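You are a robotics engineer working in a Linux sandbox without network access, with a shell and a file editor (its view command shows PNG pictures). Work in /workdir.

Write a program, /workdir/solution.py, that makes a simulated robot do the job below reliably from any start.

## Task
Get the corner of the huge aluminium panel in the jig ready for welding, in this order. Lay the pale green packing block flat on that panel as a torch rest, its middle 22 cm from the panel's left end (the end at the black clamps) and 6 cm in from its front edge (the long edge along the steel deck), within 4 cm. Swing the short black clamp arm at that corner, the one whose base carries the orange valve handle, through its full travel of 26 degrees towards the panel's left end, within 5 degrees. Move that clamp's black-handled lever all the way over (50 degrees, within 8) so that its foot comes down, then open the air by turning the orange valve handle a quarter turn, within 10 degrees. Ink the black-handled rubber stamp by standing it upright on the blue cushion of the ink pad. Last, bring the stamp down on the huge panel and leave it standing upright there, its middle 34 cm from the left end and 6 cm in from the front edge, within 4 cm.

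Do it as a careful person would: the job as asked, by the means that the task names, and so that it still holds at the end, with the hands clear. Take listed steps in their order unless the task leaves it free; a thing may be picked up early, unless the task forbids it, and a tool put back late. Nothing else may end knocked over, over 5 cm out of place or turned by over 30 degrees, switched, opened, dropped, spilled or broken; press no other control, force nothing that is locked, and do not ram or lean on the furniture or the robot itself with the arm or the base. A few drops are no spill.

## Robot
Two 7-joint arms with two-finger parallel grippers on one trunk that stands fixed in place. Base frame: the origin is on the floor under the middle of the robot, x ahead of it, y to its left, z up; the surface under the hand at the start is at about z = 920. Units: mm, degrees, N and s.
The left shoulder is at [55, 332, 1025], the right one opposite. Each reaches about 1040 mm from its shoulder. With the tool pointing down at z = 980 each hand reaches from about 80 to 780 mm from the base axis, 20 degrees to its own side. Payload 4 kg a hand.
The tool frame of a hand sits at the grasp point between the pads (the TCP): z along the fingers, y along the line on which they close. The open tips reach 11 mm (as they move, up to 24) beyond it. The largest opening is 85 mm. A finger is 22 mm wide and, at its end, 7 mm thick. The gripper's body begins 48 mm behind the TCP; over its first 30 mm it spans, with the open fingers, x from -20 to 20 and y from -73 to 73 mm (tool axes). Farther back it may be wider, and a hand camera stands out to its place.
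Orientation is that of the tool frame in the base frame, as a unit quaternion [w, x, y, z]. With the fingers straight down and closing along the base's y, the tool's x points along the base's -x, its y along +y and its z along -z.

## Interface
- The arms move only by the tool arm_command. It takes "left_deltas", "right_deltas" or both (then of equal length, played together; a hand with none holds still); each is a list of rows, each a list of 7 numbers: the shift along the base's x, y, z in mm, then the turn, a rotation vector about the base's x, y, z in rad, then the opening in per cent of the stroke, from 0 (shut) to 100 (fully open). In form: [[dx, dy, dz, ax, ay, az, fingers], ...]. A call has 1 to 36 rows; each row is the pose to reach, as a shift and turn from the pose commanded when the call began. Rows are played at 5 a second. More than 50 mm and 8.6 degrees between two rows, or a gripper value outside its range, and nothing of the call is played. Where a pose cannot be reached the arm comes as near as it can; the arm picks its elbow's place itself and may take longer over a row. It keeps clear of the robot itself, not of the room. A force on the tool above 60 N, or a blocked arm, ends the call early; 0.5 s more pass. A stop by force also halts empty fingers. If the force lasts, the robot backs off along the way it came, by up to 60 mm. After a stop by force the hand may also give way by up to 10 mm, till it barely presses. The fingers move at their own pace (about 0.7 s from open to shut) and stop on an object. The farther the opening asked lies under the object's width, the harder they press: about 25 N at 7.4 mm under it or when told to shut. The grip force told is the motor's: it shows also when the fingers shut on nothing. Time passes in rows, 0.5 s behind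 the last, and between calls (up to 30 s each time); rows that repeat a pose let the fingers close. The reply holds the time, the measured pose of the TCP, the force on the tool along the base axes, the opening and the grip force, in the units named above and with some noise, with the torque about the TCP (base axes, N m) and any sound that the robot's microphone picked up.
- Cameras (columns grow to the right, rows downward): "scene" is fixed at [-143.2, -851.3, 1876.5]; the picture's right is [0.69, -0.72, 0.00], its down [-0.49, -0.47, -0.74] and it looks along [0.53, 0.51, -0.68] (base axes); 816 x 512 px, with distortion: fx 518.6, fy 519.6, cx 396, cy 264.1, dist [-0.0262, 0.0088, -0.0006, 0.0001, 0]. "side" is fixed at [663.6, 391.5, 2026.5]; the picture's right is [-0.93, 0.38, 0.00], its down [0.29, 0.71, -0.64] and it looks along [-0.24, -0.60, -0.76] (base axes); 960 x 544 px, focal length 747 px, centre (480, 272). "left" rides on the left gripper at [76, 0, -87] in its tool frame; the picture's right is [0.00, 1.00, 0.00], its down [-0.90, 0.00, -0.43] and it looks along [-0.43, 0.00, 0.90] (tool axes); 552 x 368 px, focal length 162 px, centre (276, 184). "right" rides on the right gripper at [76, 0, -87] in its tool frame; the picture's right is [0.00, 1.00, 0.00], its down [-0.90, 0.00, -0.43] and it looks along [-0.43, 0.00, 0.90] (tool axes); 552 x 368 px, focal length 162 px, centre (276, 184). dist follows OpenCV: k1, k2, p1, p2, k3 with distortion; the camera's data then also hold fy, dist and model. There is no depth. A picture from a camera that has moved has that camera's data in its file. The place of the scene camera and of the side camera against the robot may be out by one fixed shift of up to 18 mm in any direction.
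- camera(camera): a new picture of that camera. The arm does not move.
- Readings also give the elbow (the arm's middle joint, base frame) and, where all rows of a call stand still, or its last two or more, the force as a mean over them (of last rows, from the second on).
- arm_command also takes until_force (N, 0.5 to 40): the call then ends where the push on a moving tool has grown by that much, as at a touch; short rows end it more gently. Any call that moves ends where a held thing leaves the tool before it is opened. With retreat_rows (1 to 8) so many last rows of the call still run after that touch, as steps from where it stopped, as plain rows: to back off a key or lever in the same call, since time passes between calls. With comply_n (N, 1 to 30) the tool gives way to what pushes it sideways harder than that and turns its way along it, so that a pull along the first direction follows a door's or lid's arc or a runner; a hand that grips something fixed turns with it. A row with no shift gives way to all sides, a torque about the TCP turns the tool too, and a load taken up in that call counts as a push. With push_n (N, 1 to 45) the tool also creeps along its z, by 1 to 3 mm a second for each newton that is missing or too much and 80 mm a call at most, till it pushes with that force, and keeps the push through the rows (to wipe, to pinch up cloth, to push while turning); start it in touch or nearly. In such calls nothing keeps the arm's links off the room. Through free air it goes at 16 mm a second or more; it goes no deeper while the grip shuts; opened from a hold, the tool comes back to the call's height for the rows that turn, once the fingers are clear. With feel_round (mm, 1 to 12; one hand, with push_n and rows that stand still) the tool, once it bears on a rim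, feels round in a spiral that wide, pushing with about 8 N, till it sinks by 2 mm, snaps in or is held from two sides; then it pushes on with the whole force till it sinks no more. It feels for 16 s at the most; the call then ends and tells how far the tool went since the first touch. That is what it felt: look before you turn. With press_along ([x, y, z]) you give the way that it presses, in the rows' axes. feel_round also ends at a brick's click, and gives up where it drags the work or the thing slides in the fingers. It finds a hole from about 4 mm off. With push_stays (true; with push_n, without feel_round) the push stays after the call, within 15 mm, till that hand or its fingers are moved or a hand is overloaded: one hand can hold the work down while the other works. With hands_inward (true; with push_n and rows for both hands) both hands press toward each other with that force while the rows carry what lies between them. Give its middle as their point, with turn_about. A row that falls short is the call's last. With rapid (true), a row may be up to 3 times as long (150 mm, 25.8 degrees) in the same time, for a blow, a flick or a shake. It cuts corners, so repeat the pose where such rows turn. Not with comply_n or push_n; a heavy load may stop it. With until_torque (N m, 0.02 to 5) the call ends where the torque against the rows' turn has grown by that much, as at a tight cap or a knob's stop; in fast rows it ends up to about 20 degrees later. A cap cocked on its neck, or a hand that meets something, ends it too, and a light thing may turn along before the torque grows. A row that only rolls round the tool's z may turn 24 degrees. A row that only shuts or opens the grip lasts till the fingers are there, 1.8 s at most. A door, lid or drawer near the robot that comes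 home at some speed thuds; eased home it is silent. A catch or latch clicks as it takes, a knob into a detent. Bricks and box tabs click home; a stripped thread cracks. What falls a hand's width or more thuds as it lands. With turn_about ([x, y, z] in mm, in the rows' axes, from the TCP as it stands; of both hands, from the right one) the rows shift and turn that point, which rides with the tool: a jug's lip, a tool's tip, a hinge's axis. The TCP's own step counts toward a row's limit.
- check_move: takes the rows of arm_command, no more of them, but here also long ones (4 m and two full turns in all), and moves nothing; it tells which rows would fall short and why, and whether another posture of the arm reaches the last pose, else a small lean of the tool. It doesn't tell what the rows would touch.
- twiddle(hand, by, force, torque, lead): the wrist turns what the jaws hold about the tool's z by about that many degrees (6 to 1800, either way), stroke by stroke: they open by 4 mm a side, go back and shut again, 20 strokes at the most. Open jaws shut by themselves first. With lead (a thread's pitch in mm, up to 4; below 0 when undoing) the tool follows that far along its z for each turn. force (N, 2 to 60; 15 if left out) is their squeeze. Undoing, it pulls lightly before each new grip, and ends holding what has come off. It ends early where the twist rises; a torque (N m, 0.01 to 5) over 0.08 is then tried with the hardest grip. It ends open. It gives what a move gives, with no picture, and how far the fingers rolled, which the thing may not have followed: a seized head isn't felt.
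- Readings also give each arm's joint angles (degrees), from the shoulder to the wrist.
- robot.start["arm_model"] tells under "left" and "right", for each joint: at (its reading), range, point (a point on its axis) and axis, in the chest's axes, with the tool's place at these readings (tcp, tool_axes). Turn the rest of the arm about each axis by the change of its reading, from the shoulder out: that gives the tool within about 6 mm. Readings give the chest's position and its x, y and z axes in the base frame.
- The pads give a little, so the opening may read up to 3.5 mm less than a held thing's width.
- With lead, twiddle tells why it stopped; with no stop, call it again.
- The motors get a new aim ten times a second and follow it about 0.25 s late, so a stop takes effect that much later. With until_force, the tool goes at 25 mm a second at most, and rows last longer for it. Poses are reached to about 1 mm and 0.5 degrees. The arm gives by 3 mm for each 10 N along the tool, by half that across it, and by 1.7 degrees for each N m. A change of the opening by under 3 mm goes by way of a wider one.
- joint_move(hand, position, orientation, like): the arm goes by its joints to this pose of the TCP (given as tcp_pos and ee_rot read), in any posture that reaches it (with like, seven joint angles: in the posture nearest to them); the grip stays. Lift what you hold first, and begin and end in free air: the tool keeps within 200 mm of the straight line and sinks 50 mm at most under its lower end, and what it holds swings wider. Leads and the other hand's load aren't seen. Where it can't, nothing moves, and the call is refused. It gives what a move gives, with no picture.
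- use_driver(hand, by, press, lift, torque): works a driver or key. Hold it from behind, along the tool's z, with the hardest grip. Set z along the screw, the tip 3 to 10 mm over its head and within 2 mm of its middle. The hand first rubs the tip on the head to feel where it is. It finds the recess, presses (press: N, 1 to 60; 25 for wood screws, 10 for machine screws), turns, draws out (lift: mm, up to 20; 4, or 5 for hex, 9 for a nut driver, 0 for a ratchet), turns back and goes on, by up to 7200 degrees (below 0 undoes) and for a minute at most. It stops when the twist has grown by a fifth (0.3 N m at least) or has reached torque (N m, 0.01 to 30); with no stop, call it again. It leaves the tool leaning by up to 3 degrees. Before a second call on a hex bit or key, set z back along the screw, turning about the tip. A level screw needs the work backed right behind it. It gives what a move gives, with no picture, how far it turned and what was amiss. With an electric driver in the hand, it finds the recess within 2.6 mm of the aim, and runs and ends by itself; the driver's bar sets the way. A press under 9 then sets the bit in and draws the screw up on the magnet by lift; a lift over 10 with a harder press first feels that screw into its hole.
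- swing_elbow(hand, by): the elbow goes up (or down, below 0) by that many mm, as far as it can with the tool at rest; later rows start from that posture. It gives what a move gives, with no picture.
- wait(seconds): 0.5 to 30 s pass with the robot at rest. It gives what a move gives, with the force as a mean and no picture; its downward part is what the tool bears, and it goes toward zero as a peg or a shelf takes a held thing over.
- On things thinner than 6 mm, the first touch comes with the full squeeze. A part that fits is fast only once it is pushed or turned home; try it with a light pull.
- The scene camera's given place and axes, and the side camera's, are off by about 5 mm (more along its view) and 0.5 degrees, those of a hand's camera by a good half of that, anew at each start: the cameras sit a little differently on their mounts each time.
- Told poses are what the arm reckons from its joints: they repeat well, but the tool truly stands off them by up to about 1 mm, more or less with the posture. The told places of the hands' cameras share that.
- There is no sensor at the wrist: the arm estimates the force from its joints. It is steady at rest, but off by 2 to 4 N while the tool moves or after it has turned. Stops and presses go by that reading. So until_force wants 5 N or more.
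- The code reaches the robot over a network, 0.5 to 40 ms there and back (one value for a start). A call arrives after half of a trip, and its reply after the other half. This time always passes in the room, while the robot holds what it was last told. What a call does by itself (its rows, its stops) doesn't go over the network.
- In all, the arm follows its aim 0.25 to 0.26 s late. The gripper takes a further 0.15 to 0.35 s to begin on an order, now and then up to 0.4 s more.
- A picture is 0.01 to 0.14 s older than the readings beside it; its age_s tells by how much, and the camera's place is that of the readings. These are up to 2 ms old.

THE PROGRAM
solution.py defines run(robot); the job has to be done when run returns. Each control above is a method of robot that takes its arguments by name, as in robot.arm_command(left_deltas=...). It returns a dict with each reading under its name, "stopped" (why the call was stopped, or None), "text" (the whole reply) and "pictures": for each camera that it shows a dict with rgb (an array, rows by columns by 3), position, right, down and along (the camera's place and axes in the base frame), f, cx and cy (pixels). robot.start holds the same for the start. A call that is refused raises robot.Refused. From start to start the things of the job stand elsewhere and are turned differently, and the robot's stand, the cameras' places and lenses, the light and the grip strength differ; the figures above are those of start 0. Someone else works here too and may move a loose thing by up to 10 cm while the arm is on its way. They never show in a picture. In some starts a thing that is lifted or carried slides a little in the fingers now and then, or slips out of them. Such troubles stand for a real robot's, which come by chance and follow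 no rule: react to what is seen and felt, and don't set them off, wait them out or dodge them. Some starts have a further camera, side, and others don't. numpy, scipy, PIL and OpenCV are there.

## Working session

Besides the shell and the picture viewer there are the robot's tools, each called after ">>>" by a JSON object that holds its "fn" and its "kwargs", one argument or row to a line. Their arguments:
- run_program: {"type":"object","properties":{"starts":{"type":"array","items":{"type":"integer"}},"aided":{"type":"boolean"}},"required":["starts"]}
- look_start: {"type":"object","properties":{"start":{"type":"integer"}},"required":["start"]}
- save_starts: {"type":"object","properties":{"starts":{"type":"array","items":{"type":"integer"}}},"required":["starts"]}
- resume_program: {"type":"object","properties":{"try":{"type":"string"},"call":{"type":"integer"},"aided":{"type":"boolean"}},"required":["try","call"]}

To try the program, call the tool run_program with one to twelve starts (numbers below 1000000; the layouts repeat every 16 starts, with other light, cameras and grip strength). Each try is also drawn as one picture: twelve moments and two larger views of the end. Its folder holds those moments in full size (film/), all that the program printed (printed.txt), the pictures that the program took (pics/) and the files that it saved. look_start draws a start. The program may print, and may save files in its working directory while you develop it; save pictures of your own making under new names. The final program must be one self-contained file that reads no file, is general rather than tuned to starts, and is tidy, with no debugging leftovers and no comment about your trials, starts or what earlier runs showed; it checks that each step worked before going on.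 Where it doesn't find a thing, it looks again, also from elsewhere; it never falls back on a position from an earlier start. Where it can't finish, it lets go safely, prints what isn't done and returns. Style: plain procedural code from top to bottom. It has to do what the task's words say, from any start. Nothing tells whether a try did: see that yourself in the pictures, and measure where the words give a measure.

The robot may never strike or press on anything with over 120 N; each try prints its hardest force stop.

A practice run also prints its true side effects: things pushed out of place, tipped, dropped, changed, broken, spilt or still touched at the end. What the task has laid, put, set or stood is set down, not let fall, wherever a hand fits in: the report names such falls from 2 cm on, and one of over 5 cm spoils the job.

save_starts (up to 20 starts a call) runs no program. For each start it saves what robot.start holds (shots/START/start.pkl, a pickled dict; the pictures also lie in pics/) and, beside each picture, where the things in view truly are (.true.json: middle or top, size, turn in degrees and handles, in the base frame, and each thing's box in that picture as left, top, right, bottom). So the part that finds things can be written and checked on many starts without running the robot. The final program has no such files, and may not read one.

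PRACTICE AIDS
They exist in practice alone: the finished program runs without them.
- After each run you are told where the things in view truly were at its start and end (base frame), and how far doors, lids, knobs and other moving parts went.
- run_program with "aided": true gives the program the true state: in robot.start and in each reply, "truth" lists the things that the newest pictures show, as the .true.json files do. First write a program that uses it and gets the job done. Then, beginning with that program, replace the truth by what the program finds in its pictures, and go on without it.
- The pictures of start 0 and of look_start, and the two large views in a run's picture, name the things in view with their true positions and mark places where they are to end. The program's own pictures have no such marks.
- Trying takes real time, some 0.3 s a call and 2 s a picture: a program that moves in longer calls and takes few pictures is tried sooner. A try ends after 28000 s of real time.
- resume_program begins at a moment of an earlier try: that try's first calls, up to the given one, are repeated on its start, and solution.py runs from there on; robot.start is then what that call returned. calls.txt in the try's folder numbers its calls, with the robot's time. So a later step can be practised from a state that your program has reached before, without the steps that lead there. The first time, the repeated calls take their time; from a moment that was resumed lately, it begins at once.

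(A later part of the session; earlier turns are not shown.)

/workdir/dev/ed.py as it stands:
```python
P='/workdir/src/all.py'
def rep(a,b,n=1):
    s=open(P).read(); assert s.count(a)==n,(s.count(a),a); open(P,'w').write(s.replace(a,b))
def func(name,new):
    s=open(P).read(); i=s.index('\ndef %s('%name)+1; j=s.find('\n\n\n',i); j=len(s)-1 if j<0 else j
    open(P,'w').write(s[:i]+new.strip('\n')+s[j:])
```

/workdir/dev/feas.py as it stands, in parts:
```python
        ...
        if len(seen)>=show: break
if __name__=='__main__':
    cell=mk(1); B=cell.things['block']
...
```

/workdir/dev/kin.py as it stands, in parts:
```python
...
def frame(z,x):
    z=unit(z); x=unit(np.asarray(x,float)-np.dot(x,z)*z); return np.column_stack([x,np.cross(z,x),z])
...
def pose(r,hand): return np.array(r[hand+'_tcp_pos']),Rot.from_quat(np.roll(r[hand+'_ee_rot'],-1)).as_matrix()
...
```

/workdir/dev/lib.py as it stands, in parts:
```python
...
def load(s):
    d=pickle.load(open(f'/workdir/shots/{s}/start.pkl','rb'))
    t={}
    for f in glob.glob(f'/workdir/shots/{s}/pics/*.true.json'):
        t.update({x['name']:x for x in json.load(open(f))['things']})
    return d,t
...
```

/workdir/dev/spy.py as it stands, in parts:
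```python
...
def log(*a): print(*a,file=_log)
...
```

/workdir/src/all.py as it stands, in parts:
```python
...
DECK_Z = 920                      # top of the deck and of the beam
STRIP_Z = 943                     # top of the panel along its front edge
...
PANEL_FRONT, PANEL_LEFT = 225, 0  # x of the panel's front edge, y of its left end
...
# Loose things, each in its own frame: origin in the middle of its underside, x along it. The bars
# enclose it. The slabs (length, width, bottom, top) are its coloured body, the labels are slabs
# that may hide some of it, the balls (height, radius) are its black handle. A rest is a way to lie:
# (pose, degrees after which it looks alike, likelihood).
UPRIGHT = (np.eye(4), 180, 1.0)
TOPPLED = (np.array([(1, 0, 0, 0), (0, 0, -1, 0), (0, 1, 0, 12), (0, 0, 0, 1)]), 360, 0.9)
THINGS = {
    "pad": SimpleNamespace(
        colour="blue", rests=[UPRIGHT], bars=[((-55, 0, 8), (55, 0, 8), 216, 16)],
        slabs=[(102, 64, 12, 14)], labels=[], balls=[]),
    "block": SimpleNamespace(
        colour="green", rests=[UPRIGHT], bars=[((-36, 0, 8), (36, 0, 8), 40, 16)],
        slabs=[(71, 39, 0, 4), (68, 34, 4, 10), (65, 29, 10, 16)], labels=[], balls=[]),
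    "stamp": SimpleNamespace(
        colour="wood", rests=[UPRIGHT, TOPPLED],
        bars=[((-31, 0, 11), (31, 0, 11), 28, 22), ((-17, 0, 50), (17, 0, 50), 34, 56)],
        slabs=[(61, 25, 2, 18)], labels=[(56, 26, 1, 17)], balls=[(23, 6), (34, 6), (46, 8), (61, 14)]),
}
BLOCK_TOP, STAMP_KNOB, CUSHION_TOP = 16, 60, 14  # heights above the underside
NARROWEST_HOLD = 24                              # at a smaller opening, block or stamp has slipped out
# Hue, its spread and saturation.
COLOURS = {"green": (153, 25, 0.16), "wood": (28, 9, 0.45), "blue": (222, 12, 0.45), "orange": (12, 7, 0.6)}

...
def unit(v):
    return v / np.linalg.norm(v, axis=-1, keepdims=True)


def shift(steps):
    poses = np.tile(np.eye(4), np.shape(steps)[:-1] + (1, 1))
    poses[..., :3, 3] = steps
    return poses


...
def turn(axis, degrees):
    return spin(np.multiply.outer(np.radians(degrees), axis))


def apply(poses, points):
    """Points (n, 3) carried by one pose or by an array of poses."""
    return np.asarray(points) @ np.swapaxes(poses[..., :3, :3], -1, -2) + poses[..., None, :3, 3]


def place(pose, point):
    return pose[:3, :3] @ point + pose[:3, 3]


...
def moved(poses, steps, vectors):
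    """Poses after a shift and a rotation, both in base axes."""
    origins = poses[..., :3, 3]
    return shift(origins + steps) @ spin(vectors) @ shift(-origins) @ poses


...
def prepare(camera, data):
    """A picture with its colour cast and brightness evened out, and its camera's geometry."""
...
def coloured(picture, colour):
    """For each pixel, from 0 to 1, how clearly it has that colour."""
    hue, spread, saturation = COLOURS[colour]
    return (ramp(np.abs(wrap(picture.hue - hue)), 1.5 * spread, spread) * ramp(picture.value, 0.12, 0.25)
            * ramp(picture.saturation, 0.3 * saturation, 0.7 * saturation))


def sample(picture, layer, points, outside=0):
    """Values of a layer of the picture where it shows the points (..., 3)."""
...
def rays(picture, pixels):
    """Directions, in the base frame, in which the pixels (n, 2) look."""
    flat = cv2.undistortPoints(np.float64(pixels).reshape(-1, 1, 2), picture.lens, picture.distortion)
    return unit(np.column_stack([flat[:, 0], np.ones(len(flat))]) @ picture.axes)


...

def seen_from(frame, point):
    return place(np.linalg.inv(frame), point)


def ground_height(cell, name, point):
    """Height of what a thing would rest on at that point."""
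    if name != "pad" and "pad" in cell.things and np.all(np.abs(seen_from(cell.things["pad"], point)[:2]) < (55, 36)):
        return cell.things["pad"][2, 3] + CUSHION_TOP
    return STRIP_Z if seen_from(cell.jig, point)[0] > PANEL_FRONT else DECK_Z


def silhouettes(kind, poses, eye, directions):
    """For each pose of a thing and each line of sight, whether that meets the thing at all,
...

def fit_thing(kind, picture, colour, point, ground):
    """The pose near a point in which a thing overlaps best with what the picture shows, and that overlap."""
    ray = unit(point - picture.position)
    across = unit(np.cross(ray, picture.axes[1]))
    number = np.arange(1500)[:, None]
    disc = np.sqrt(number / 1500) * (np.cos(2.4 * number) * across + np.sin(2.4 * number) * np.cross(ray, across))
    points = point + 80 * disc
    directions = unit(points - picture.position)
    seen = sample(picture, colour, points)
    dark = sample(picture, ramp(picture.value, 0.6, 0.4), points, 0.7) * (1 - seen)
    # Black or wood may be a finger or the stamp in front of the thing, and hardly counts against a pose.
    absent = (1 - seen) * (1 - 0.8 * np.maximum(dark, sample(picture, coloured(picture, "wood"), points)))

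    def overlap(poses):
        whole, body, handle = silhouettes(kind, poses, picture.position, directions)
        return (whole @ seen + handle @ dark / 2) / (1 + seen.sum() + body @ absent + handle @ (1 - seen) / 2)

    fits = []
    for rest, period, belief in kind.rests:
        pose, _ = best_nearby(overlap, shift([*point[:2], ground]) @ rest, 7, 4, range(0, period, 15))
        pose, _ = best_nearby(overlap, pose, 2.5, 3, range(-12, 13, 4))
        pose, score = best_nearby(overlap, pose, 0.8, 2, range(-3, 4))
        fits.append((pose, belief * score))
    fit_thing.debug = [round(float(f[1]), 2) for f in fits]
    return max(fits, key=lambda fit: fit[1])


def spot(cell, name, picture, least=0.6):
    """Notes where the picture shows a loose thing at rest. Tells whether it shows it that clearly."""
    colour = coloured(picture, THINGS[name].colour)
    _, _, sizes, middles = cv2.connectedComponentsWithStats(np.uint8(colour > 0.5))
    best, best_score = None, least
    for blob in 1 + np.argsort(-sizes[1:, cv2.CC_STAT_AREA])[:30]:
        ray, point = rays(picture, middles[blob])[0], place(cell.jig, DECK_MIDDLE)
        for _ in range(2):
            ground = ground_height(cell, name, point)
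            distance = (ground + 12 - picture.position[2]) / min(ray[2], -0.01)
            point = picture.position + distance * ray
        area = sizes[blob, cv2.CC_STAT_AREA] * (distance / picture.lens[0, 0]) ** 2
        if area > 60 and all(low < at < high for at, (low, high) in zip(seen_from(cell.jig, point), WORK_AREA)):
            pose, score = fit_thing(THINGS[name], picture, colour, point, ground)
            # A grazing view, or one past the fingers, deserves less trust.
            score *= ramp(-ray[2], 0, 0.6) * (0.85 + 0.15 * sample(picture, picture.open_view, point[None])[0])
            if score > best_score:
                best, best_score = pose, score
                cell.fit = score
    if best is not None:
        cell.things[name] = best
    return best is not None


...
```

```bash
cd /workdir && for r in 99 98 103; do echo "=== $r"; n=$(grep -n DROPPED runs/021_start$r/log.txt | tail -1 | cut -d: -f1); tail -n +$n runs/021_start$r/log.txt | grep -v "camera\|aside" | sed 's/ q \[[^]]*\] / /' | cut -c1-130 | head -26; ls runs/021_start$r/pics | grep png | tail -22 | tr '\n' ' '; done
```

```text
=== 99
DROPPED
spot stamp NOT SEEN ([251.0, -829.0, 942.0], 145.0, 107)
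spot stamp NOT SEEN ([251.0, -829.0, 942.0], 145.0, 107)
spot stamp NOT SEEN ([251.0, -829.0, 942.0], 145.0, 107)
plan (168, 1) lean 0 0.0 0.0 0.0 7.0 nan
   # 55 arm_c  8 t 90.5 p [299.5, -681.2, 1143.3] F [-1.6, -3.1, -1.2] gap 50.4 
   # 56 arm_c  7 t 92.4 p [297.0, -578.3, 1199.0] F [0.3, -0.7, -0.7] gap 50.4 
hover -> True
spot stamp NOT SEEN ([251.0, -829.0, 942.0], 145.0, 107)
plan (168, 1) lean 0 0.0 0.0 0.0 3.0 nan
   # 58 arm_c  5 t 94.5 p [235.0, -620.9, 1199.9] F [0.5, 0.2, -0.8] gap 50.4 
hover -> True
spot stamp NOT SEEN ([251.0, -829.0, 942.0], 145.0, 107)
plan (168, 1) lean 0 0.0 0.0 0.0 9.0 nan
   # 60 arm_c  10 t 97.8 p [64.5, -720.1, 1198.3] F [0.8, -0.4, 0.2] gap 50.4 
hover -> True
spot stamp  [ 273. -804.  932.] -38 LYING fit 0.60 err 33 dyaw -3 ([251.0, -829.0, 942.0], 145.0, 107)
rests_at stamp -> False
plan (864, 15) NONE 0.0 0.0 0.0 9.0 nan
plan (168, 1) lean 0 0.0 0.0 0.0 6.0 nan
   # 62 arm_c  10 t 101.8 p [236.0, -620.3, 1199.7] F [-1.2, -2.8, -0.4] gap 50.4 cpu 1.5
hover -> True
spot stamp NOT SEEN ([251.0, -829.0, 942.0], 145.0, 107)
spot stamp NOT SEEN ([251.0, -829.0, 942.0], 145.0, 107)
spot stamp NOT SEEN ([251.0, -829.0, 942.0], 145.0, 107)
plan (168, 1) lean 15 1.0 0.0 6.0 16.0 nan
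030_scene.png 035_right.png 039_right.png 041_right.png 044_right.png 046_right.png 062_scene.png 063_right.png 064_right.png 065_scene.png 066_side.png 070_right.png 072_right.png 075_right.png 077_right.png 078_scene.png 079_side.png 081_right.png 084_right.png 086_right.png 090_right.png 094_right.png === 98
DROPPED
spot stamp  [ 411. -742.  920.] 60 up fit 0.89 err 22 dyaw -1 ([392.0, -730.0, 945.0], -119.0, 75)
rests_at stamp -> False
plan (12096, 15) lean 0 0.0 16.0 16.0 20.0 nan
   # 102 arm_c  9 t 166.5 p [410.6, -742.1, 1055.7] F [-1.6, 0.7, -0.4] gap 50.2 cpu 2.2
   # 103 arm_c  5 t 168.4 p [410.6, -742.1, 1055.5] F [-0.9, 1.2, -0.4] gap 60.0 
spot stamp  [ 409. -739.  920.] 59 up fit 0.84 err 19 dyaw -2 ([392.0, -730.0, 945.0], -119.0, 75)
   # 105 arm_c  3 10 t 170.8 p [409.2, -739.2, 1027.9] F [1.4, 0.2, 0.5] gap 60.0 
spot stamp  [ 409. -742.  920.] 59 up fit 0.83 err 21 dyaw -2 ([392.0, -730.0, 945.0], -119.0, 75)
   # 107 arm_c  3 10 t 172.7 p [408.9, -739.5, 1007.3] F [-1.3, 0.4, 2.6] gap 60.0 
spot stamp  [ 420. -748.  932.] -121 LYING fit 0.81 err 34 dyaw -2 ([392.0, -730.0, 945.0], -119.0, 75)
close_in stamp -> False
   # 109 arm_c  6 t 175.0 p [408.9, -739.0, 1056.3] F [-1.2, 0.0, -1.3] gap 60.0 
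spot stamp  [ 410. -740.  920.] 57 up fit 0.85 err 20 dyaw -4 ([392.0, -730.0, 945.0], -119.0, 75)
rests_at stamp -> False
plan (12096, 15) lean 0 0.0 16.0 16.0 17.0 nan
   # 111 arm_c  4 t 178.4 p [409.3, -740.0, 1055.7] F [0.4, -0.4, -0.5] gap 60.0 cpu 2.1
spot stamp  [ 409. -740.  920.] 60 up fit 0.85 err 19 dyaw -1 ([392.0, -730.0, 945.0], -119.0, 75)
   # 113 arm_c  3 10 t 180.7 p [408.8, -739.7, 1027.7] F [0.5, 0.1, 1.3] gap 60.0 
spot stamp  [ 408. -741.  920.] 60 up fit 0.83 err 20 dyaw -1 ([392.0, -730.0, 945.0], -119.0, 75)
   # 115 arm_c  3 10 t 182.6 p [408.3, -740.4, 1006.8] F [-0.4, -0.4, 1.3] gap 60.0 
spot stamp  [ 423. -745.  932.] -117 LYING fit 0.81 err 34 dyaw 2 ([392.0, -730.0, 945.0], -119.0, 75)
close_in stamp -> False
   # 117 arm_c  6 t 184.9 p [408.4, -739.8, 1056.6] F [-1.6, 0.4, -1.2] gap 60.0 
spot stamp  [ 409. -738.  920.] 60 up fit 0.84 err 19 dyaw -1 ([392.0, -730.0, 945.0], -119.0, 75)
rests_at stamp -> False
170_right.png 172_right.png 174_right.png 176_right.png 179_right.png 181_right.png 183_right.png 185_right.png 187_right.png 189_right.png 192_right.png 194_right.png 196_right.png 198_right.png 200_right.png 203_right.png 205_right.png 207_right.png 209_right.png 211_right.png 213_right.png 216_right.png === 103
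DROPPED
spot block  [ 399. -697.  920.] 12 up fit 0.87 err 19 dyaw 0 ([380.0, -701.0, 944.0], -168.0, 0)
rests_at block -> False
plan (1872, 15) lean 30 0.0 41.0 41.0 45.0 nan
   # 57 arm_c  3 t 85.0 p [375.8, -702.8, 1009.8] F [2.5, 0.7, 0.8] gap 49.9 cpu 1.4
   # 58 arm_c  5 t 87.0 p [375.8, -702.8, 1010.0] F [2.8, 0.8, 0.6] gap 66.0 
spot block  [ 393. -699.  920.] 12 up fit 0.79 err 14 dyaw 0 ([380.0, -701.0, 944.0], -168.0, 0)
   # 60 arm_c  3 10 t 89.2 p [378.2, -702.2, 984.8] F [-0.8, -0.7, -0.8] gap 66.0 
spot block  [ 399. -699.  920.] 12 up fit 0.78 err 19 dyaw 0 ([380.0, -701.0, 944.0], -168.0, 0)
   # 62 arm_c  3 10 t 91.3 p [385.3, -700.2, 965.9] F [-0.2, 1.2, -0.3] gap 66.0 
spot block  [ 383. -701.  934.] 12 up fit 0.84 err 3 dyaw 0 
close_in block -> False
   # 64 arm_c  5 t 93.6 p [369.5, -705.9, 1011.6] F [0.5, 1.5, -1.1] gap 66.0 
spot block  [ 399. -698.  920.] 13 up fit 0.80 err 19 dyaw 1 ([380.0, -701.0, 944.0], -168.0, 0)
rests_at block -> False
plan (1872, 15) lean 30 0.0 41.0 41.0 45.0 nan
   # 66 arm_c  2 t 96.1 p [374.5, -703.0, 1010.1] F [-1.1, 0.4, -0.7] gap 66.0 cpu 1.5
spot block  [ 397. -698.  920.] 12 up fit 0.79 err 17 dyaw 0 ([380.0, -701.0, 944.0], -168.0, 0)
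   # 68 arm_c  3 10 t 98.4 p [382.7, -701.5, 985.1] F [-0.3, 0.7, -0.2] gap 66.0 
spot block  [ 384. -701.  934.] 12 up fit 0.92 err 4 dyaw 0 
close_in block -> False
   # 70 arm_c  4 t 100.5 p [373.3, -703.9, 1010.3] F [0.1, 1.1, -0.1] gap 66.0 
spot block  [ 404. -697.  920.] 8 up fit 0.80 err 24 dyaw -4 ([380.0, -701.0, 944.0], -168.0, 0)
rests_at block -> False
plan (1872, 15) lean 30 0.0 39.0 39.0 42.0 nan
   # 72 arm_c  2 t 103.1 p [379.6, -700.5, 1011.3] F [1.0, 1.0, 0.9] gap 66.0 cpu 1.6
092_right.png 095_right.png 097_right.png 099_right.png 102_right.png 104_right.png 106_right.png 109_right.png 111_right.png 113_right.png 116_right.png 118_right.png 120_right.png 122_right.png 125_right.png 127_right.png 129_right.png 131_right.png 134_right.png 136_right.png 138_right.png 140_right.png 
```

```bash
cd /workdir && python3 - <<'E'
import cv2,numpy as np
fs=['021_start99/pics/064_right','021_start99/pics/075_right','021_start99/pics/081_right','021_start98/pics/205_right','021_start98/pics/209_right','021_start98/pics/213_right']
ims=[cv2.imread(f'runs/{f}.png') for f in fs]
cv2.imwrite('/tmp/v.png',np.vstack([np.hstack(ims[:3]),np.hstack(ims[3:])]))
E
```

```text
(no output)
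```

View /tmp/v.png

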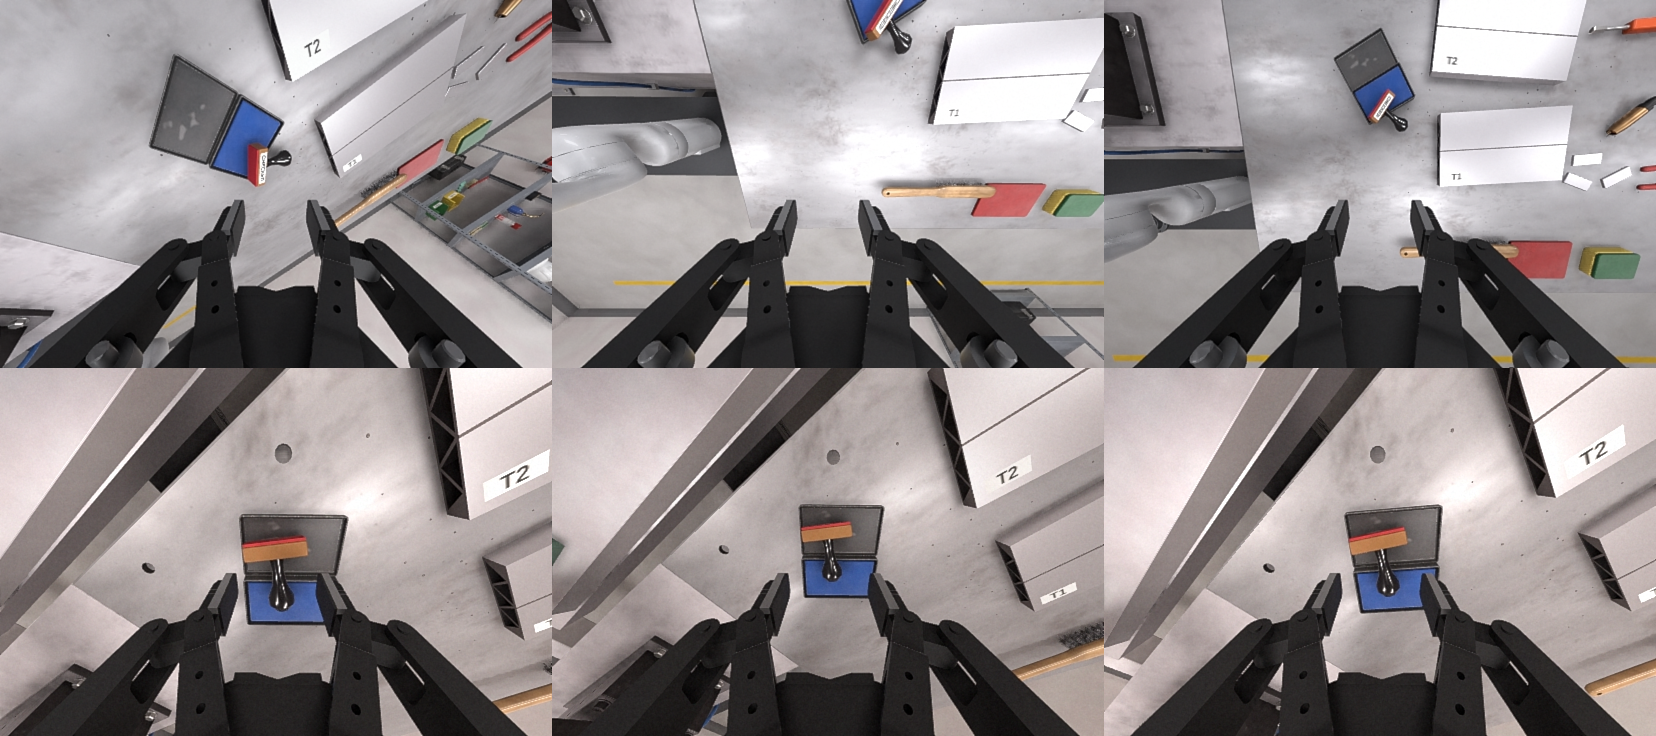

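```bash
cd /workdir && cp src/all.py old/all_r021.py && cat runs/021_start99/pics/064_right.json | head -c 600; echo; cat > dev/replay.py <<'E'
"""replay spot() on the hand pictures of spied runs: python3 dev/replay.py src glob... """
import sys,re,glob,json,cv2,numpy as np,importlib.util,os
from types import SimpleNamespace
from multiprocessing import Pool
spec=importlib.util.spec_from_file_location('S',sys.argv[1]); S=importlib.util.module_from_spec(spec); spec.loader.exec_module(S)
nums=lambda s:[float(x) for x in re.findall(r'-?\d+\.?\d*',s)]
def cases(run):
    pics=sorted(f for f in glob.glob(run+'/pics/*.png') if '/000_' not in f); k=-1; jig=None; mount=np.zeros(3); pad=None; out=[]
    for l in open(run+'/log.txt'):
        if re.match(r' +# \d+ camera',l): k+=1
        elif l.startswith('jig'): v=nums(l); jig=S.shift([v[0],v[1],0])@S.turn(S.Z,v[2])
        elif l.startswith('mount'): mount=np.array(nums(l))
        elif l.startswith('spot') and k>=0:
            name=l.split()[1]; v=nums(l); t=nums(l[l.index('(['):]) if '([' in l else None
            if name=='pad' and 'NOT' not in l and ('left' in pics[k] or 'right' in pics[k]): pad=S.shift(v[:3])@S.turn(S.Z,v[3])
            if t is None: t=[v[0],v[1],v[2]+{'stamp':37,'block':8,'pad':14}[name],v[3],0]
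            if 'aside' not in l and name!='pad': out.append((pics[k],name,jig,mount,pad,t))
    return out
def one(c):
    f,name,jig,mount,pad,t=c; cam=f[:-4].split('_')[-1]
    d=json.load(open(f[:-3]+'json')); d['rgb']=cv2.imread(f)[...,::-1]
    p=S.prepare(cam,d)
    if cam in('left','right'): p.position+=mount@p.axes
    cell=SimpleNamespace(jig=jig,things={} if pad is None else {'pad':pad})
    if not S.spot(cell,name,p): return (f,name,t,None)
    P=cell.things[name]; c=S.place(P,{'stamp':37,'block':8}[name]*S.Z)
    return (f,name,t,(np.linalg.norm(c-t[:3]),np.degrees(np.arccos(min(P[2,2],1))),cell.fit,S.fit_thing.debug))
if __name__=='__main__':
    cs=[c for g in sys.argv[2:] for r in sorted(glob.glob('runs/'+g)) for c in cases(r)]
    cs=cs[::int(os.environ.get('STEP',1))]
    res=Pool(2).map(one,cs); n=0
    for kind in('block','stamp'):
      for odd in (0,1):
        rr=[r for r in res if r[1]==kind and (r[2][4]>5)==odd]; ok=[r[3] for r in rr if r[3]]
        if ok: print(kind,'tilted' if odd else 'level',len(rr),'unseen',len(rr)-len(ok),'err>8:',sum(o[0]>8 for o in ok),'fit pct',np.percentile([o[2] for o in ok],(5,50)).round(2),'err med %.1f'%np.median([o[0] for o in ok]))
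    for f,name,t,r in res:
        if r is None or r[0]>8 or abs(r[1]-t[4])>12:
            n+=1
            if n<=int(os.environ.get('N',30)): print(f[5:],name,'tilt',t[4],r and 'err %.0f tilt %.0f fit %.2f %s'%r)
E
N=12 python3 dev/replay.py src/all.py '021_*' '012_start13' '011_start12' '013_*' '017_*' '020_start10[189]'
```

```text
{"position": [405.9, -823.1, 1153.1], "right": [-0.4342, -0.8233, 0.3656], "down": [-0.586, 0.5663, 0.5795], "along": [-0.6842, 0.0373, -0.7283], "f": 162.4, "cx": 276.0, "cy": 184.0, "age_s": 0.037}
block level 123 unseen 0 err>8: 29 fit pct [0.68 0.87] err med 0.5
stamp level 114 unseen 3 err>8: 2 fit pct [0.82 0.93] err med 0.3
stamp tilted 141 unseen 54 err>8: 78 fit pct [0.6  0.81] err med 22.8
021_start101/pics/031_right.png stamp tilt 0.0 None
021_start101/pics/032_scene.png stamp tilt 0.0 err 12 tilt 0 fit 0.87 [0.87, 0.64]
021_start103/pics/068_right.png block tilt 0.0 err 25 tilt 0 fit 0.87 [0.87]
021_start103/pics/071_right.png block tilt 0.0 err 21 tilt 0 fit 0.79 [0.79]
021_start103/pics/074_right.png block tilt 0.0 err 25 tilt 0 fit 0.78 [0.78]
021_start103/pics/076_right.png block tilt 0 err 20 tilt 0 fit 0.68 [0.76]
021_start103/pics/078_right.png block tilt 0.0 err 25 tilt 0 fit 0.80 [0.8]
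021_start103/pics/081_right.png block tilt 0.0 err 24 tilt 0 fit 0.79 [0.79]
021_start103/pics/083_right.png block tilt 0 err 18 tilt 0 fit 0.78 [0.78]
021_start103/pics/085_right.png block tilt 0.0 err 29 tilt 0 fit 0.80 [0.8]
021_start103/pics/088_right.png block tilt 0.0 err 25 tilt 0 fit 0.81 [0.81]
021_start103/pics/090_right.png block tilt 0 err 18 tilt 0 fit 0.78 [0.78]
```

```bash
cd /workdir && PYTHONPATH=dev python3 - <<'E'
from ed import *
rep('''# (pose, degrees after which it looks alike, likelihood).
UPRIGHT = (np.eye(4), 180, 1.0)
TOPPLED = (np.array([(1, 0, 0, 0), (0, 0, -1, 0), (0, 1, 0, 12), (0, 0, 0, 1)]), 360, 0.9)
''','''# its pose on level ground, the degrees after which it looks alike, its likelihood, and its centre
# of mass followed by the points that bear it.
UPRIGHT = SimpleNamespace(pose=np.eye(4), period=180, belief=1.0,
                          feet=[(0, 0, 0), (-28, -12, 0), (-28, 12, 0), (28, -12, 0), (28, 12, 0)])
TOPPLED = SimpleNamespace(pose=np.array([(1, 0, 0, 0), (0, 0, -1, 0), (0, 1, 0, 13), (0, 0, 0, 1)]), period=360,
                          belief=0.9, feet=[(0, 0, 30), (-28, 0, 10), (28, 0, 10), (0, 0, 60)])
''')
rep('"wood": (28, 9, 0.45)','"wood": (17, 20, 0.45)')
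func('seen_from','''def seen_from(frame, points):
    return (points - frame[:3, 3]) @ frame[:3, :3]
''')
func('ground_height','''def ground_height(cell, name, points):
    """Height of what a thing would rest on at the points (..., 3)."""
    heights = np.where(seen_from(cell.jig, points)[..., 0] > PANEL_FRONT, STRIP_Z, DECK_Z)
    if name != "pad" and "pad" in cell.things:
        heights += CUSHION_TOP * np.all(np.abs(seen_from(cell.things["pad"], points)[..., :2]) < (55, 36), -1)
    return heights


def settled(cell, name, rest, poses):
    """Poses of a thing on the floor, each raised and tipped so that it rests on what is there."""
    feet = apply(poses, rest.feet)
    heights = ground_height(cell, name, feet)
    places = (feet[:, 1:] - poses[:, None, :3, 3]) * (1, 1, 0) + Z
    planes = (np.linalg.pinv(places) @ np.maximum(heights[:, 1:], heights[:, :1])[..., None])[..., 0]
    return moved(poses, planes * Z, np.cross(planes, Z))
''')
s=open(P).read()
a=s.index('def fit_thing('); b=s.index('def spot(')
f=s[a:b]
f=f.replace('def fit_thing(kind, picture, colour, point, ground):','def fit_thing(cell, name, picture, colour, point):')
f=f.replace('silhouettes(kind, poses, picture.position, directions)','silhouettes(THINGS[name], settled(cell, name, rest, poses), picture.position, directions)')
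f=f.replace('for rest, period, belief in kind.rests:','for rest in THINGS[name].rests:')
f=f.replace('shift([*point[:2], ground]) @ rest, 7, 4, range(0, period, 15)','shift([*point[:2], 0]) @ rest.pose, 7, 4, range(0, rest.period, 15)')
f=f.replace('fits.append((pose, belief * score))','fits.append((settled(cell, name, rest, pose[None])[0], rest.belief * score))')
open(P,'w').write(s[:a]+f+s[b:])
rep('''            ground = ground_height(cell, name, point)
            distance = (ground + 12 - picture.position[2]) / min(ray[2], -0.01)
''','''            distance = (ground_height(cell, name, point) + 12 - picture.position[2]) / min(ray[2], -0.01)
''')
rep('fit_thing(THINGS[name], picture, colour, point, ground)','fit_thing(cell, name, picture, colour, point)')
E
time N=70 python3 dev/replay.py src/all.py '021_*' '012_start13' '011_start12' '013_*' '017_*' '020_start10[189]'
```

```text
block level 123 unseen 0 err>8: 29 fit pct [0.68 0.87] err med 0.5
stamp level 114 unseen 3 err>8: 2 fit pct [0.82 0.94] err med 0.4
stamp tilted 141 unseen 36 err>8: 97 fit pct [0.63 0.83] err med 28.2
021_start101/pics/031_right.png stamp tilt 0.0 None
021_start101/pics/032_scene.png stamp tilt 0.0 err 12 tilt 0 fit 0.87 [0.87, 0.63]
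021_start103/pics/068_right.png block tilt 0.0 err 25 tilt 0 fit 0.87 [0.87]
021_start103/pics/071_right.png block tilt 0.0 err 21 tilt 0 fit 0.79 [0.79]
021_start103/pics/074_right.png block tilt 0.0 err 25 tilt 0 fit 0.78 [0.78]
021_start103/pics/076_right.png block tilt 0 err 20 tilt 0 fit 0.68 [0.76]
021_start103/pics/078_right.png block tilt 0.0 err 25 tilt 0 fit 0.80 [0.8]
021_start103/pics/081_right.png block tilt 0.0 err 24 tilt 0 fit 0.79 [0.79]
021_start103/pics/083_right.png block tilt 0 err 18 tilt 0 fit 0.78 [0.78]
021_start103/pics/085_right.png block tilt 0.0 err 29 tilt 0 fit 0.80 [0.8]
021_start103/pics/088_right.png block tilt 0.0 err 25 tilt 0 fit 0.81 [0.81]
021_start103/pics/090_right.png block tilt 0 err 18 tilt 0 fit 0.78 [0.78]
021_start103/pics/092_right.png block tilt 0.0 err 28 tilt 0 fit 0.80 [0.8]
021_start103/pics/095_right.png block tilt 0.0 err 25 tilt 0 fit 0.80 [0.8]
021_start103/pics/097_right.png block tilt 0 err 18 tilt 0 fit 0.78 [0.78]
021_start103/pics/099_right.png block tilt 0.0 err 21 tilt 0 fit 0.80 [0.8]
021_start103/pics/102_right.png block tilt 0.0 err 23 tilt 0 fit 0.79 [0.79]
021_start103/pics/104_right.png block tilt 0 err 18 tilt 0 fit 0.77 [0.77]
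021_start103/pics/106_right.png block tilt 0.0 err 26 tilt 0 fit 0.81 [0.81]
021_start103/pics/109_right.png block tilt 0.0 err 26 tilt 0 fit 0.80 [0.8]
021_start103/pics/111_right.png block tilt 0 err 20 tilt 0 fit 0.79 [0.79]
021_start103/pics/113_right.png block tilt 0.0 err 25 tilt 0 fit 0.80 [0.8]
021_start103/pics/116_right.png block tilt 0.0 err 26 tilt 0 fit 0.80 [0.8]
021_start103/pics/118_right.png block tilt 0 err 18 tilt 0 fit 0.78 [0.78]
021_start103/pics/120_right.png block tilt 0.0 err 25 tilt 0 fit 0.80 [0.8]
021_start103/pics/122_right.png block tilt 0.0 err 27 tilt 0 fit 0.79 [0.79]
021_start103/pics/125_right.png block tilt 0 err 19 tilt 0 fit 0.79 [0.79]
021_start103/pics/127_right.png block tilt 0.0 err 24 tilt 0 fit 0.82 [0.82]
021_start103/pics/129_right.png block tilt 0.0 err 28 tilt 0 fit 0.80 [0.8]
021_start98/pics/039_right.png stamp tilt 0.0 None
021_start98/pics/122_right.png stamp tilt 75.0 err 32 tilt 0 fit 0.90 [0.9, 0.66]
021_start98/pics/125_right.png stamp tilt 75.0 err 30 tilt 0 fit 0.91 [0.91, 0.79]
021_start98/pics/128_right.png stamp tilt 75.0 err 30 tilt 0 fit 0.90 [0.9, 0.82]
021_start98/pics/130_right.png stamp tilt 75.0 err 29 tilt 0 fit 0.89 [0.89, 0.83]
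021_start98/pics/132_right.png stamp tilt 75.0 err 29 tilt 0 fit 0.90 [0.9, 0.79]
021_start98/pics/134_right.png stamp tilt 75.0 err 29 tilt 0 fit 0.90 [0.9, 0.79]
021_start98/pics/137_right.png stamp tilt 75.0 err 29 tilt 0 fit 0.91 [0.91, 0.81]
021_start98/pics/139_right.png stamp tilt 75.0 err 29 tilt 0 fit 0.90 [0.9, 0.81]
021_start98/pics/141_right.png stamp tilt 75.0 err 28 tilt 0 fit 0.90 [0.9, 0.79]
021_start98/pics/143_right.png stamp tilt 75.0 err 29 tilt 0 fit 0.90 [0.9, 0.8]
021_start98/pics/146_right.png stamp tilt 75.0 err 28 tilt 0 fit 0.90 [0.9, 0.82]
021_start98/pics/148_right.png stamp tilt 75.0 err 29 tilt 0 fit 0.89 [0.89, 0.82]
021_start98/pics/150_right.png stamp tilt 75.0 err 29 tilt 0 fit 0.90 [0.9, 0.8]
021_start98/pics/152_right.png stamp tilt 75.0 err 30 tilt 0 fit 0.89 [0.89, 0.78]
021_start98/pics/154_right.png stamp tilt 75.0 err 29 tilt 0 fit 0.90 [0.9, 0.81]
021_start98/pics/157_right.png stamp tilt 75.0 err 28 tilt 0 fit 0.89 [0.89, 0.81]
021_start98/pics/159_right.png stamp tilt 75.0 err 28 tilt 0 fit 0.87 [0.87, 0.82]
021_start98/pics/161_right.png stamp tilt 75.0 err 29 tilt 0 fit 0.90 [0.9, 0.8]
021_start98/pics/163_right.png stamp tilt 75.0 err 29 tilt 0 fit 0.90 [0.9, 0.79]
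021_start98/pics/165_right.png stamp tilt 75.0 err 29 tilt 0 fit 0.90 [0.9, 0.81]
021_start98/pics/168_right.png stamp tilt 75.0 err 28 tilt 0 fit 0.89 [0.89, 0.82]
021_start98/pics/170_right.png stamp tilt 75.0 err 29 tilt 0 fit 0.88 [0.88, 0.82]
021_start98/pics/172_right.png stamp tilt 75.0 err 30 tilt 0 fit 0.90 [0.9, 0.77]
021_start98/pics/174_right.png stamp tilt 75.0 err 28 tilt 0 fit 0.89 [0.89, 0.78]
021_start98/pics/176_right.png stamp tilt 75.0 err 29 tilt 0 fit 0.88 [0.88, 0.79]
021_start98/pics/179_right.png stamp tilt 75.0 err 29 tilt 0 fit 0.89 [0.89, 0.81]
021_start98/pics/181_right.png stamp tilt 75.0 err 29 tilt 0 fit 0.89 [0.89, 0.78]
021_start98/pics/183_right.png stamp tilt 75.0 err 29 tilt 0 fit 0.91 [0.91, 0.81]
021_start98/pics/185_right.png stamp tilt 75.0 err 29 tilt 0 fit 0.89 [0.89, 0.81]
021_start98/pics/187_right.png stamp tilt 75.0 err 29 tilt 0 fit 0.89 [0.89, 0.81]
021_start98/pics/189_right.png stamp tilt 75.0 err 28 tilt 0 fit 0.88 [0.88, 0.82]
021_start98/pics/192_right.png stamp tilt 75.0 err 29 tilt 0 fit 0.89 [0.89, 0.79]
021_start98/pics/194_right.png stamp tilt 75.0 err 29 tilt 0 fit 0.87 [0.76, 0.8]
021_start98/pics/196_right.png stamp tilt 75.0 err 29 tilt 0 fit 0.87 [0.87, 0.81]
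021_start98/pics/198_right.png stamp tilt 75.0 err 29 tilt 0 fit 0.86 [0.76, 0.79]
021_start98/pics/200_right.png stamp tilt 75.0 err 28 tilt 0 fit 0.90 [0.9, 0.79]
021_start98/pics/203_right.png stamp tilt 75.0 err 29 tilt 0 fit 0.90 [0.9, 0.8]
021_start98/pics/205_right.png stamp tilt 75.0 err 29 tilt 0 fit 0.90 [0.9, 0.82]
021_start98/pics/207_right.png stamp tilt 75.0 err 28 tilt 0 fit 0.87 [0.87, 0.84]
021_start98/pics/209_right.png stamp tilt 75.0 err 28 tilt 0 fit 0.91 [0.91, 0.79]
real	2m42.965s
user	4m44.458s
sys	0m33.231s
```

```bash
cd /workdir && python3 - <<'E'
import cv2,numpy as np,json,importlib.util
spec=importlib.util.spec_from_file_location('S','src/all.py'); S=importlib.util.module_from_spec(spec); spec.loader.exec_module(S)
out=[]
for f,x,y,w in (('021_start98/pics/205_right',272,200,50),('021_start99/pics/064_right',265,163,36),('021_start99/pics/081_right',283,110,30),('018_start17/pics/409_left',278,240,50)):
    im=cv2.imread(f'runs/{f}.png'); out.append(cv2.resize(im[y-w:y+w,x-w:x+w],(350,350),interpolation=cv2.INTER_NEAREST))
    d=json.load(open(f'runs/{f}.json')); d['rgb']=im[...,::-1]; p=S.prepare('left',d)
    if '205' in f:
        for r in range(164,246,2): print(r,[int(p.hue[r,280]),round(float(p.saturation[r,280]),2),round(float(p.value[r,280]),2)],end=' ')
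cv2.imwrite('/tmp/v.png',np.hstack(out))
E
```

```text
164 [12, 0.05, 0.33] 166 [358, 0.09, 0.31] 168 [2, 0.23, 0.33] 170 [359, 0.52, 0.51] 172 [358, 0.62, 0.86] 174 [3, 0.62, 0.96] 176 [20, 0.57, 0.87] 178 [27, 0.53, 0.91] 180 [27, 0.55, 0.9] 182 [27, 0.55, 0.87] 184 [27, 0.56, 0.86] 186 [28, 0.56, 0.86] 188 [28, 0.54, 0.86] 190 [26, 0.47, 0.7] 192 [21, 0.36, 0.25] 194 [2, 0.04, 0.25] 196 [16, 0.03, 0.31] 198 [221, 0.02, 0.5] 200 [205, 0.04, 0.67] 202 [204, 0.05, 0.68] 204 [201, 0.04, 0.54] 206 [187, 0.03, 0.58] 208 [224, 0.04, 0.53] 210 [269, 0.04, 0.28] 212 [247, 0.02, 0.21] 214 [321, 0.03, 0.19] 216 [259, 0.02, 0.24] 218 [325, 0.03, 0.28] 220 [195, 0.0, 0.28] 222 [345, 0.04, 0.23] 224 [323, 0.05, 0.2] 226 [340, 0.07, 0.2] 228 [340, 0.08, 0.19] 230 [357, 0.09, 0.18] 232 [331, 0.06, 0.18] 234 [334, 0.05, 0.2] 236 [321, 0.04, 0.21] 238 [344, 0.05, 0.22] 240 [255, 0.05, 0.26] 242 [224, 0.35, 0.37] 244 [220, 0.49, 0.84] 
```

View /tmp/v.png

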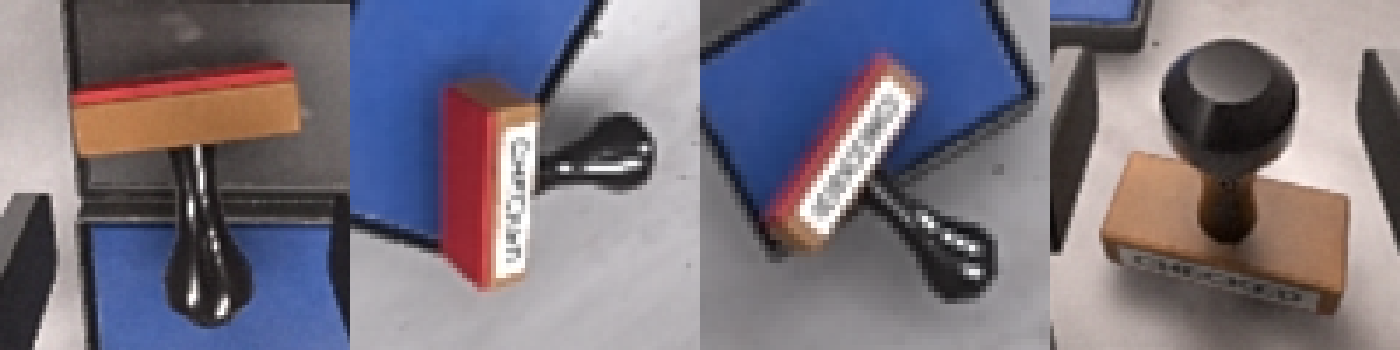

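```bash
cd /workdir && PYTHONPATH=dev python3 - <<'E'
from ed import *
rep('''# enclose it. The slabs (length, width, bottom, top) are its coloured body, the labels are slabs
# that may hide some of it, the balls (height, radius) are its black handle. A rest is a way to lie:
''','''# enclose it. The slabs (colour, length, width, bottom, top) are its body, with no colour where a
# label may hide it; the balls (height, radius) are its black handle. A rest is a way to lie:
''')
s=open(P).read()
a=s.index('THINGS = {'); b=s.index('BLOCK_TOP, STAMP_KNOB')
s=s[:a]+'''THINGS = {
    "pad": SimpleNamespace(
        rests=[UPRIGHT], bars=[((-55, 0, 8), (55, 0, 8), 216, 16)], slabs=[("blue", 102, 64, 12, 14)], balls=[]),
    "block": SimpleNamespace(
        rests=[UPRIGHT], bars=[((-36, 0, 8), (36, 0, 8), 40, 16)],
        slabs=[("green", 71, 39, 0, 4), ("green", 68, 34, 4, 10), ("green", 65, 29, 10, 16)], balls=[]),
    "stamp": SimpleNamespace(
        rests=[UPRIGHT, TOPPLED], bars=[((-31, 0, 11), (31, 0, 11), 28, 22), ((-17, 0, 50), (17, 0, 50), 34, 56)],
        slabs=[("red", 58, 22, 0, 4), ("wood", 61, 25, 3, 18), (None, 54, 26, 4, 17)],
        balls=[(23, 6), (34, 6), (46, 8), (61, 14)]),
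}
'''+s[b:]
open(P,'w').write(s)
rep('''COLOURS = {"green": (153, 25, 0.16), "wood": (17, 20, 0.45), "blue": (222, 12, 0.45), "orange": (12, 7, 0.6)}''',
'''COLOURS = {"green": (153, 25, 0.16), "wood": (28, 9, 0.45), "red": (358, 12, 0.55), "blue": (222, 12, 0.45),
           "orange": (12, 7, 0.6)}''')
func('silhouettes','''def parts_met(kind, poses, eye, directions):
    """For each pose of a thing and each line of sight, the number of the part that it meets
    first: 0 for none, then the slabs, then the balls."""
    axes = np.float32(poses[:, :3, :3].transpose(2, 0, 1))
    eye = np.float32((axes * (eye - poses[:, :3, 3])).sum(2, keepdims=True))
    directions = axes @ np.float32(directions.T) + 1e-9
    meetings = []
    for _, length, width, bottom, top in kind.slabs:
        a, b = ((np.float32(corner)[:, None, None] - eye) / directions
                for corner in ((-length / 2, -width / 2, bottom), (length / 2, width / 2, top)))
        depth = np.minimum(a, b).max(0)
        meetings.append((depth, depth < np.maximum(a, b).min(0)))
    for height, radius in kind.balls:
        middle = np.float32(height * Z)[:, None, None] - eye
        depth = (middle * directions).sum(0)
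        meetings.append((depth - radius, (middle ** 2).sum(0) - depth ** 2 < radius ** 2))
    parts, nearest = np.zeros(directions.shape[1:], np.int8), np.float32(np.inf)
    for number, (depth, met) in enumerate(meetings, 1):
        met &= depth < nearest
        parts[met], nearest = number, np.where(met, depth, nearest)
    return parts
''')
s=open(P).read()
a=s.index('    def overlap(poses):'); b=s.index('    fits = []')
s=s[:a]+'''    # What speaks for a pose and against it where a line of sight meets each part.
    evidence = [(0 * seen, 0 * seen)]
    evidence += [(sample(picture, coloured(picture, hue), points), absent) if hue else (seen, 0 * seen)
                 for hue, *_ in kind.slabs]
    pros, cons = np.stack(evidence + [(seen + dark / 2, (1 - seen) / 2)] * len(kind.balls), 1)

    def overlap(poses):
        met = parts_met(kind, settled(cell, name, rest, poses), picture.position, directions), number[:, 0]
        return pros[met].sum(1) / (1 + seen.sum() + cons[met].sum(1))

'''+s[b:]
open(P,'w').write(s)
rep('''    ray = unit(point - picture.position)
    across''','''    kind, ray = THINGS[name], unit(point - picture.position)
    across''')
rep("for rest in THINGS[name].rests:","for rest in kind.rests:")
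rep("colour = coloured(picture, THINGS[name].colour)","colour = np.max([coloured(picture, hue) for hue, *_ in THINGS[name].slabs if hue], 0)")
s=open('dev/replay.py').read()
s=s.replace("    return out\n","""    c=SimpleNamespace(jig=jig,things={}); S.spot(c,'pad',load(pics[1],mount))
    return [(f,n,j,m,c.things.get('pad') if p is None else p,t) for f,n,j,m,p,t in out]
def load(f,mount):
    cam=f[:-4].split('_')[-1]
    d=json.load(open(f[:-3]+'json')); d['rgb']=cv2.imread(f)[...,::-1]
    p=S.prepare(cam,d)
    if cam in('left','right'): p.position+=mount@p.axes
    return p
""")
a=s.index("; cam=f[:-4]"); b=s.index("    cell=SimpleNamespace(jig=jig,things={} if")
s=s[:a]+"; p=load(f,mount)\n"+s[b:]
s=s.replace("            n+=1\n            if n<=int(os.environ.get('N',30))","            key=(f[:18],name,t[4]); seen[key]=seen.get(key,0)+1\n            if seen[key]<=int(os.environ.get('N',4))").replace("; n=0\n","; seen={}\n")
open('dev/replay.py','w').write(s+"    print({k:v for k,v in seen.items() if v>2})\n")
E
time STEP=2 python3 dev/replay.py src/all.py '021_*' '012_start13' '011_start12' '013_*' '017_*' '020_start10[189]'
```

```text
block level 64 unseen 0 err>8: 2 fit pct [0.68 0.89] err med 0.5
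stamp level 55 unseen 2 err>8: 2 fit pct [0.84 0.94] err med 0.5
stamp tilted 70 unseen 23 err>8: 37 fit pct [0.62 0.78] err med 24.3
021_start101/pics/031_right.png stamp tilt 0.0 None
021_start98/pics/077_right.png stamp tilt 0 err 11 tilt 33 fit 0.89 [0.89, 0.64]
021_start98/pics/082_right.png stamp tilt 0 err 13 tilt 18 fit 0.90 [0.9, 0.65]
021_start98/pics/125_right.png stamp tilt 75.0 err 26 tilt 0 fit 0.81 [0.81, 0.69]
021_start98/pics/130_right.png stamp tilt 75.0 err 24 tilt 0 fit 0.78 [0.78, 0.75]
021_start98/pics/134_right.png stamp tilt 75.0 err 25 tilt 0 fit 0.81 [0.81, 0.7]
021_start98/pics/139_right.png stamp tilt 75.0 err 25 tilt 0 fit 0.78 [0.78, 0.72]
021_start99/pics/029_right.png stamp tilt 0.0 None
021_start99/pics/065_scene.png stamp tilt 107.0 err 30 tilt 90 fit 0.70 [0.59, 0.7]
021_start99/pics/078_scene.png stamp tilt 107.0 err 22 tilt 98 fit 0.64 [0.49, 0.64]
021_start99/pics/081_right.png stamp tilt 107.0 None
021_start99/pics/094_right.png stamp tilt 107.0 None
013_start3/pics/048_scene.png block tilt 180.0 None
013_start3/pics/053_right.png block tilt 180.0 None
013_start3/pics/059_right.png block tilt 180.0 None
013_start3/pics/066_right.png block tilt 180.0 None
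013_start3/pics/087_right.png stamp tilt 87.0 err 14 tilt 103 fit 0.72 [0.72, 0.72]
013_start3/pics/092_scene.png stamp tilt 87.0 err 34 tilt 0 fit 0.74 [0.74, 0.7]
013_start3/pics/098_right.png stamp tilt 87.0 err 10 tilt 103 fit 0.75 [0.74, 0.75]
013_start3/pics/104_right.png stamp tilt 87.0 None
013_start5/pics/038_right.png block tilt 0.0 err 9 tilt 0 fit 0.69 [0.85]
013_start5/pics/055_right.png block tilt 0.0 err 8 tilt 0 fit 0.68 [0.83]
013_start5/pics/077_right.png stamp tilt 82.0 None
013_start5/pics/079_side.png stamp tilt 35.0 None
013_start5/pics/084_right.png stamp tilt 35.0 None
013_start5/pics/090_right.png stamp tilt 35.0 None
013_start5/pics/093_right.png stamp tilt 35.0 None
017_start1/pics/168_left.png stamp tilt 89.0 None
017_start1/pics/176_left.png stamp tilt 89.0 None
017_start1/pics/189_left.png stamp tilt 89.0 None
{('runs/021_start98/p', 'stamp', 75.0): 20, ('runs/021_start99/p', 'stamp', 107.0): 4, ('runs/013_start3/pi', 'block', 180.0): 4, ('runs/013_start3/pi', 'stamp', 87.0): 21, ('runs/013_start5/pi', 'stamp', 35.0): 11, ('runs/017_start1/pi', 'stamp', 89.0): 3}
real	1m32.643s
user	2m42.920s
sys	0m17.201s
```

```bash
cd /workdir && sed -i 's/    fit_thing.debug = \[round(float(f\[1\]), 2) for f in fits\]/    fit_thing.debug, fit_thing.fits = [round(float(f[1]), 2) for f in fits], fits/' src/all.py && cat > dev/overlay.py <<'E'
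import sys; args=sys.argv[1:]; sys.argv=['x','src/all.py']; sys.path.insert(0,'dev')
from replay import *
rows=[]
for a in args:
    run,n=a.split(':'); c=[c for c in cases('runs/'+run) if f'/{int(n):03d}_' in c[0]][0]
    f,name,jig,mount,pad,t=c; p=load(f,mount); cell=SimpleNamespace(jig=jig,things={} if pad is None else {'pad':pad})
    al=[]; F=S.fit_thing
    def g(*a):
        r=F(*a); al.append((r[1],g.fits)); return r
    S.fit_thing=g; S.spot(cell,name,p); S.fit_thing=F
    fits=max(al,key=lambda x:x[0])[1] if al else []
    v=(np.array(t[:3])-p.position)@p.axes.T; u=(p.lens@v/v[2])[:2]; w=60*p.lens[0,0]/v[2]
    g_=np.linspace(-w,w,260); px=np.stack(np.meshgrid(g_+u[0],g_+u[1]),-1)
    im=cv2.remap(cv2.imread(f),np.float32(px),None,cv2.INTER_LINEAR); d=S.rays(p,px.reshape(-1,2))
    for (P,s),col in zip(fits,((0,255,0),(255,0,255))):
        m=S.parts_met(S.THINGS[name],P[None],p.position,d).reshape(260,260).clip(0,4)
        im[(m!=np.roll(m,1,0))|(m!=np.roll(m,1,1))]=col
        print(a,'%.2f'%s,'err',(S.place(P,37*S.Z)-t[:3]).round(),'tilt %.0f'%np.degrees(np.arccos(P[2,2])),t[4])
    rows.append(im)
while len(rows)%4: rows.append(rows[0]*0)
cv2.imwrite('/tmp/v.png',np.vstack([np.hstack(rows[i:i+4]) for i in range(0,len(rows),4)]))
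E
python3 dev/overlay.py 021_start98:125 021_start98:130 021_start98:77 021_start99:81 021_start99:64 013_start3:87 013_start3:98 013_start5:84
```

```text
021_start98:125 0.81 err [ 20. -11.  12.] tilt 0 75.0
021_start98:125 0.69 err [-2. -1. -5.] tilt 74 75.0
021_start98:130 0.78 err [ 19. -11.  12.] tilt 0 75.0
021_start98:130 0.75 err [-2.  1. -5.] tilt 74 75.0
021_start98:77 0.89 err [ 7. -9.  1.] tilt 33 0
021_start98:77 0.64 err [ 16. -20. -24.] tilt 90 0
021_start99:81 0.26 err [-0. 23. 29.] tilt 0 107.0
021_start99:81 0.60 err [-1.  2. -2.] tilt 106 107.0
021_start99:64 0.37 err [31. 26. 29.] tilt 0 107.0
021_start99:64 0.69 err [-3.  2. -2.] tilt 106 107.0
013_start3:87 0.72 err [  6. -11.  25.] tilt 30 87.0
013_start3:87 0.72 err [12. -2.  6.] tilt 103 87.0
013_start3:98 0.74 err [ 17. -28.  24.] tilt 0 87.0
013_start3:98 0.75 err [8. 0. 6.] tilt 103 87.0
```

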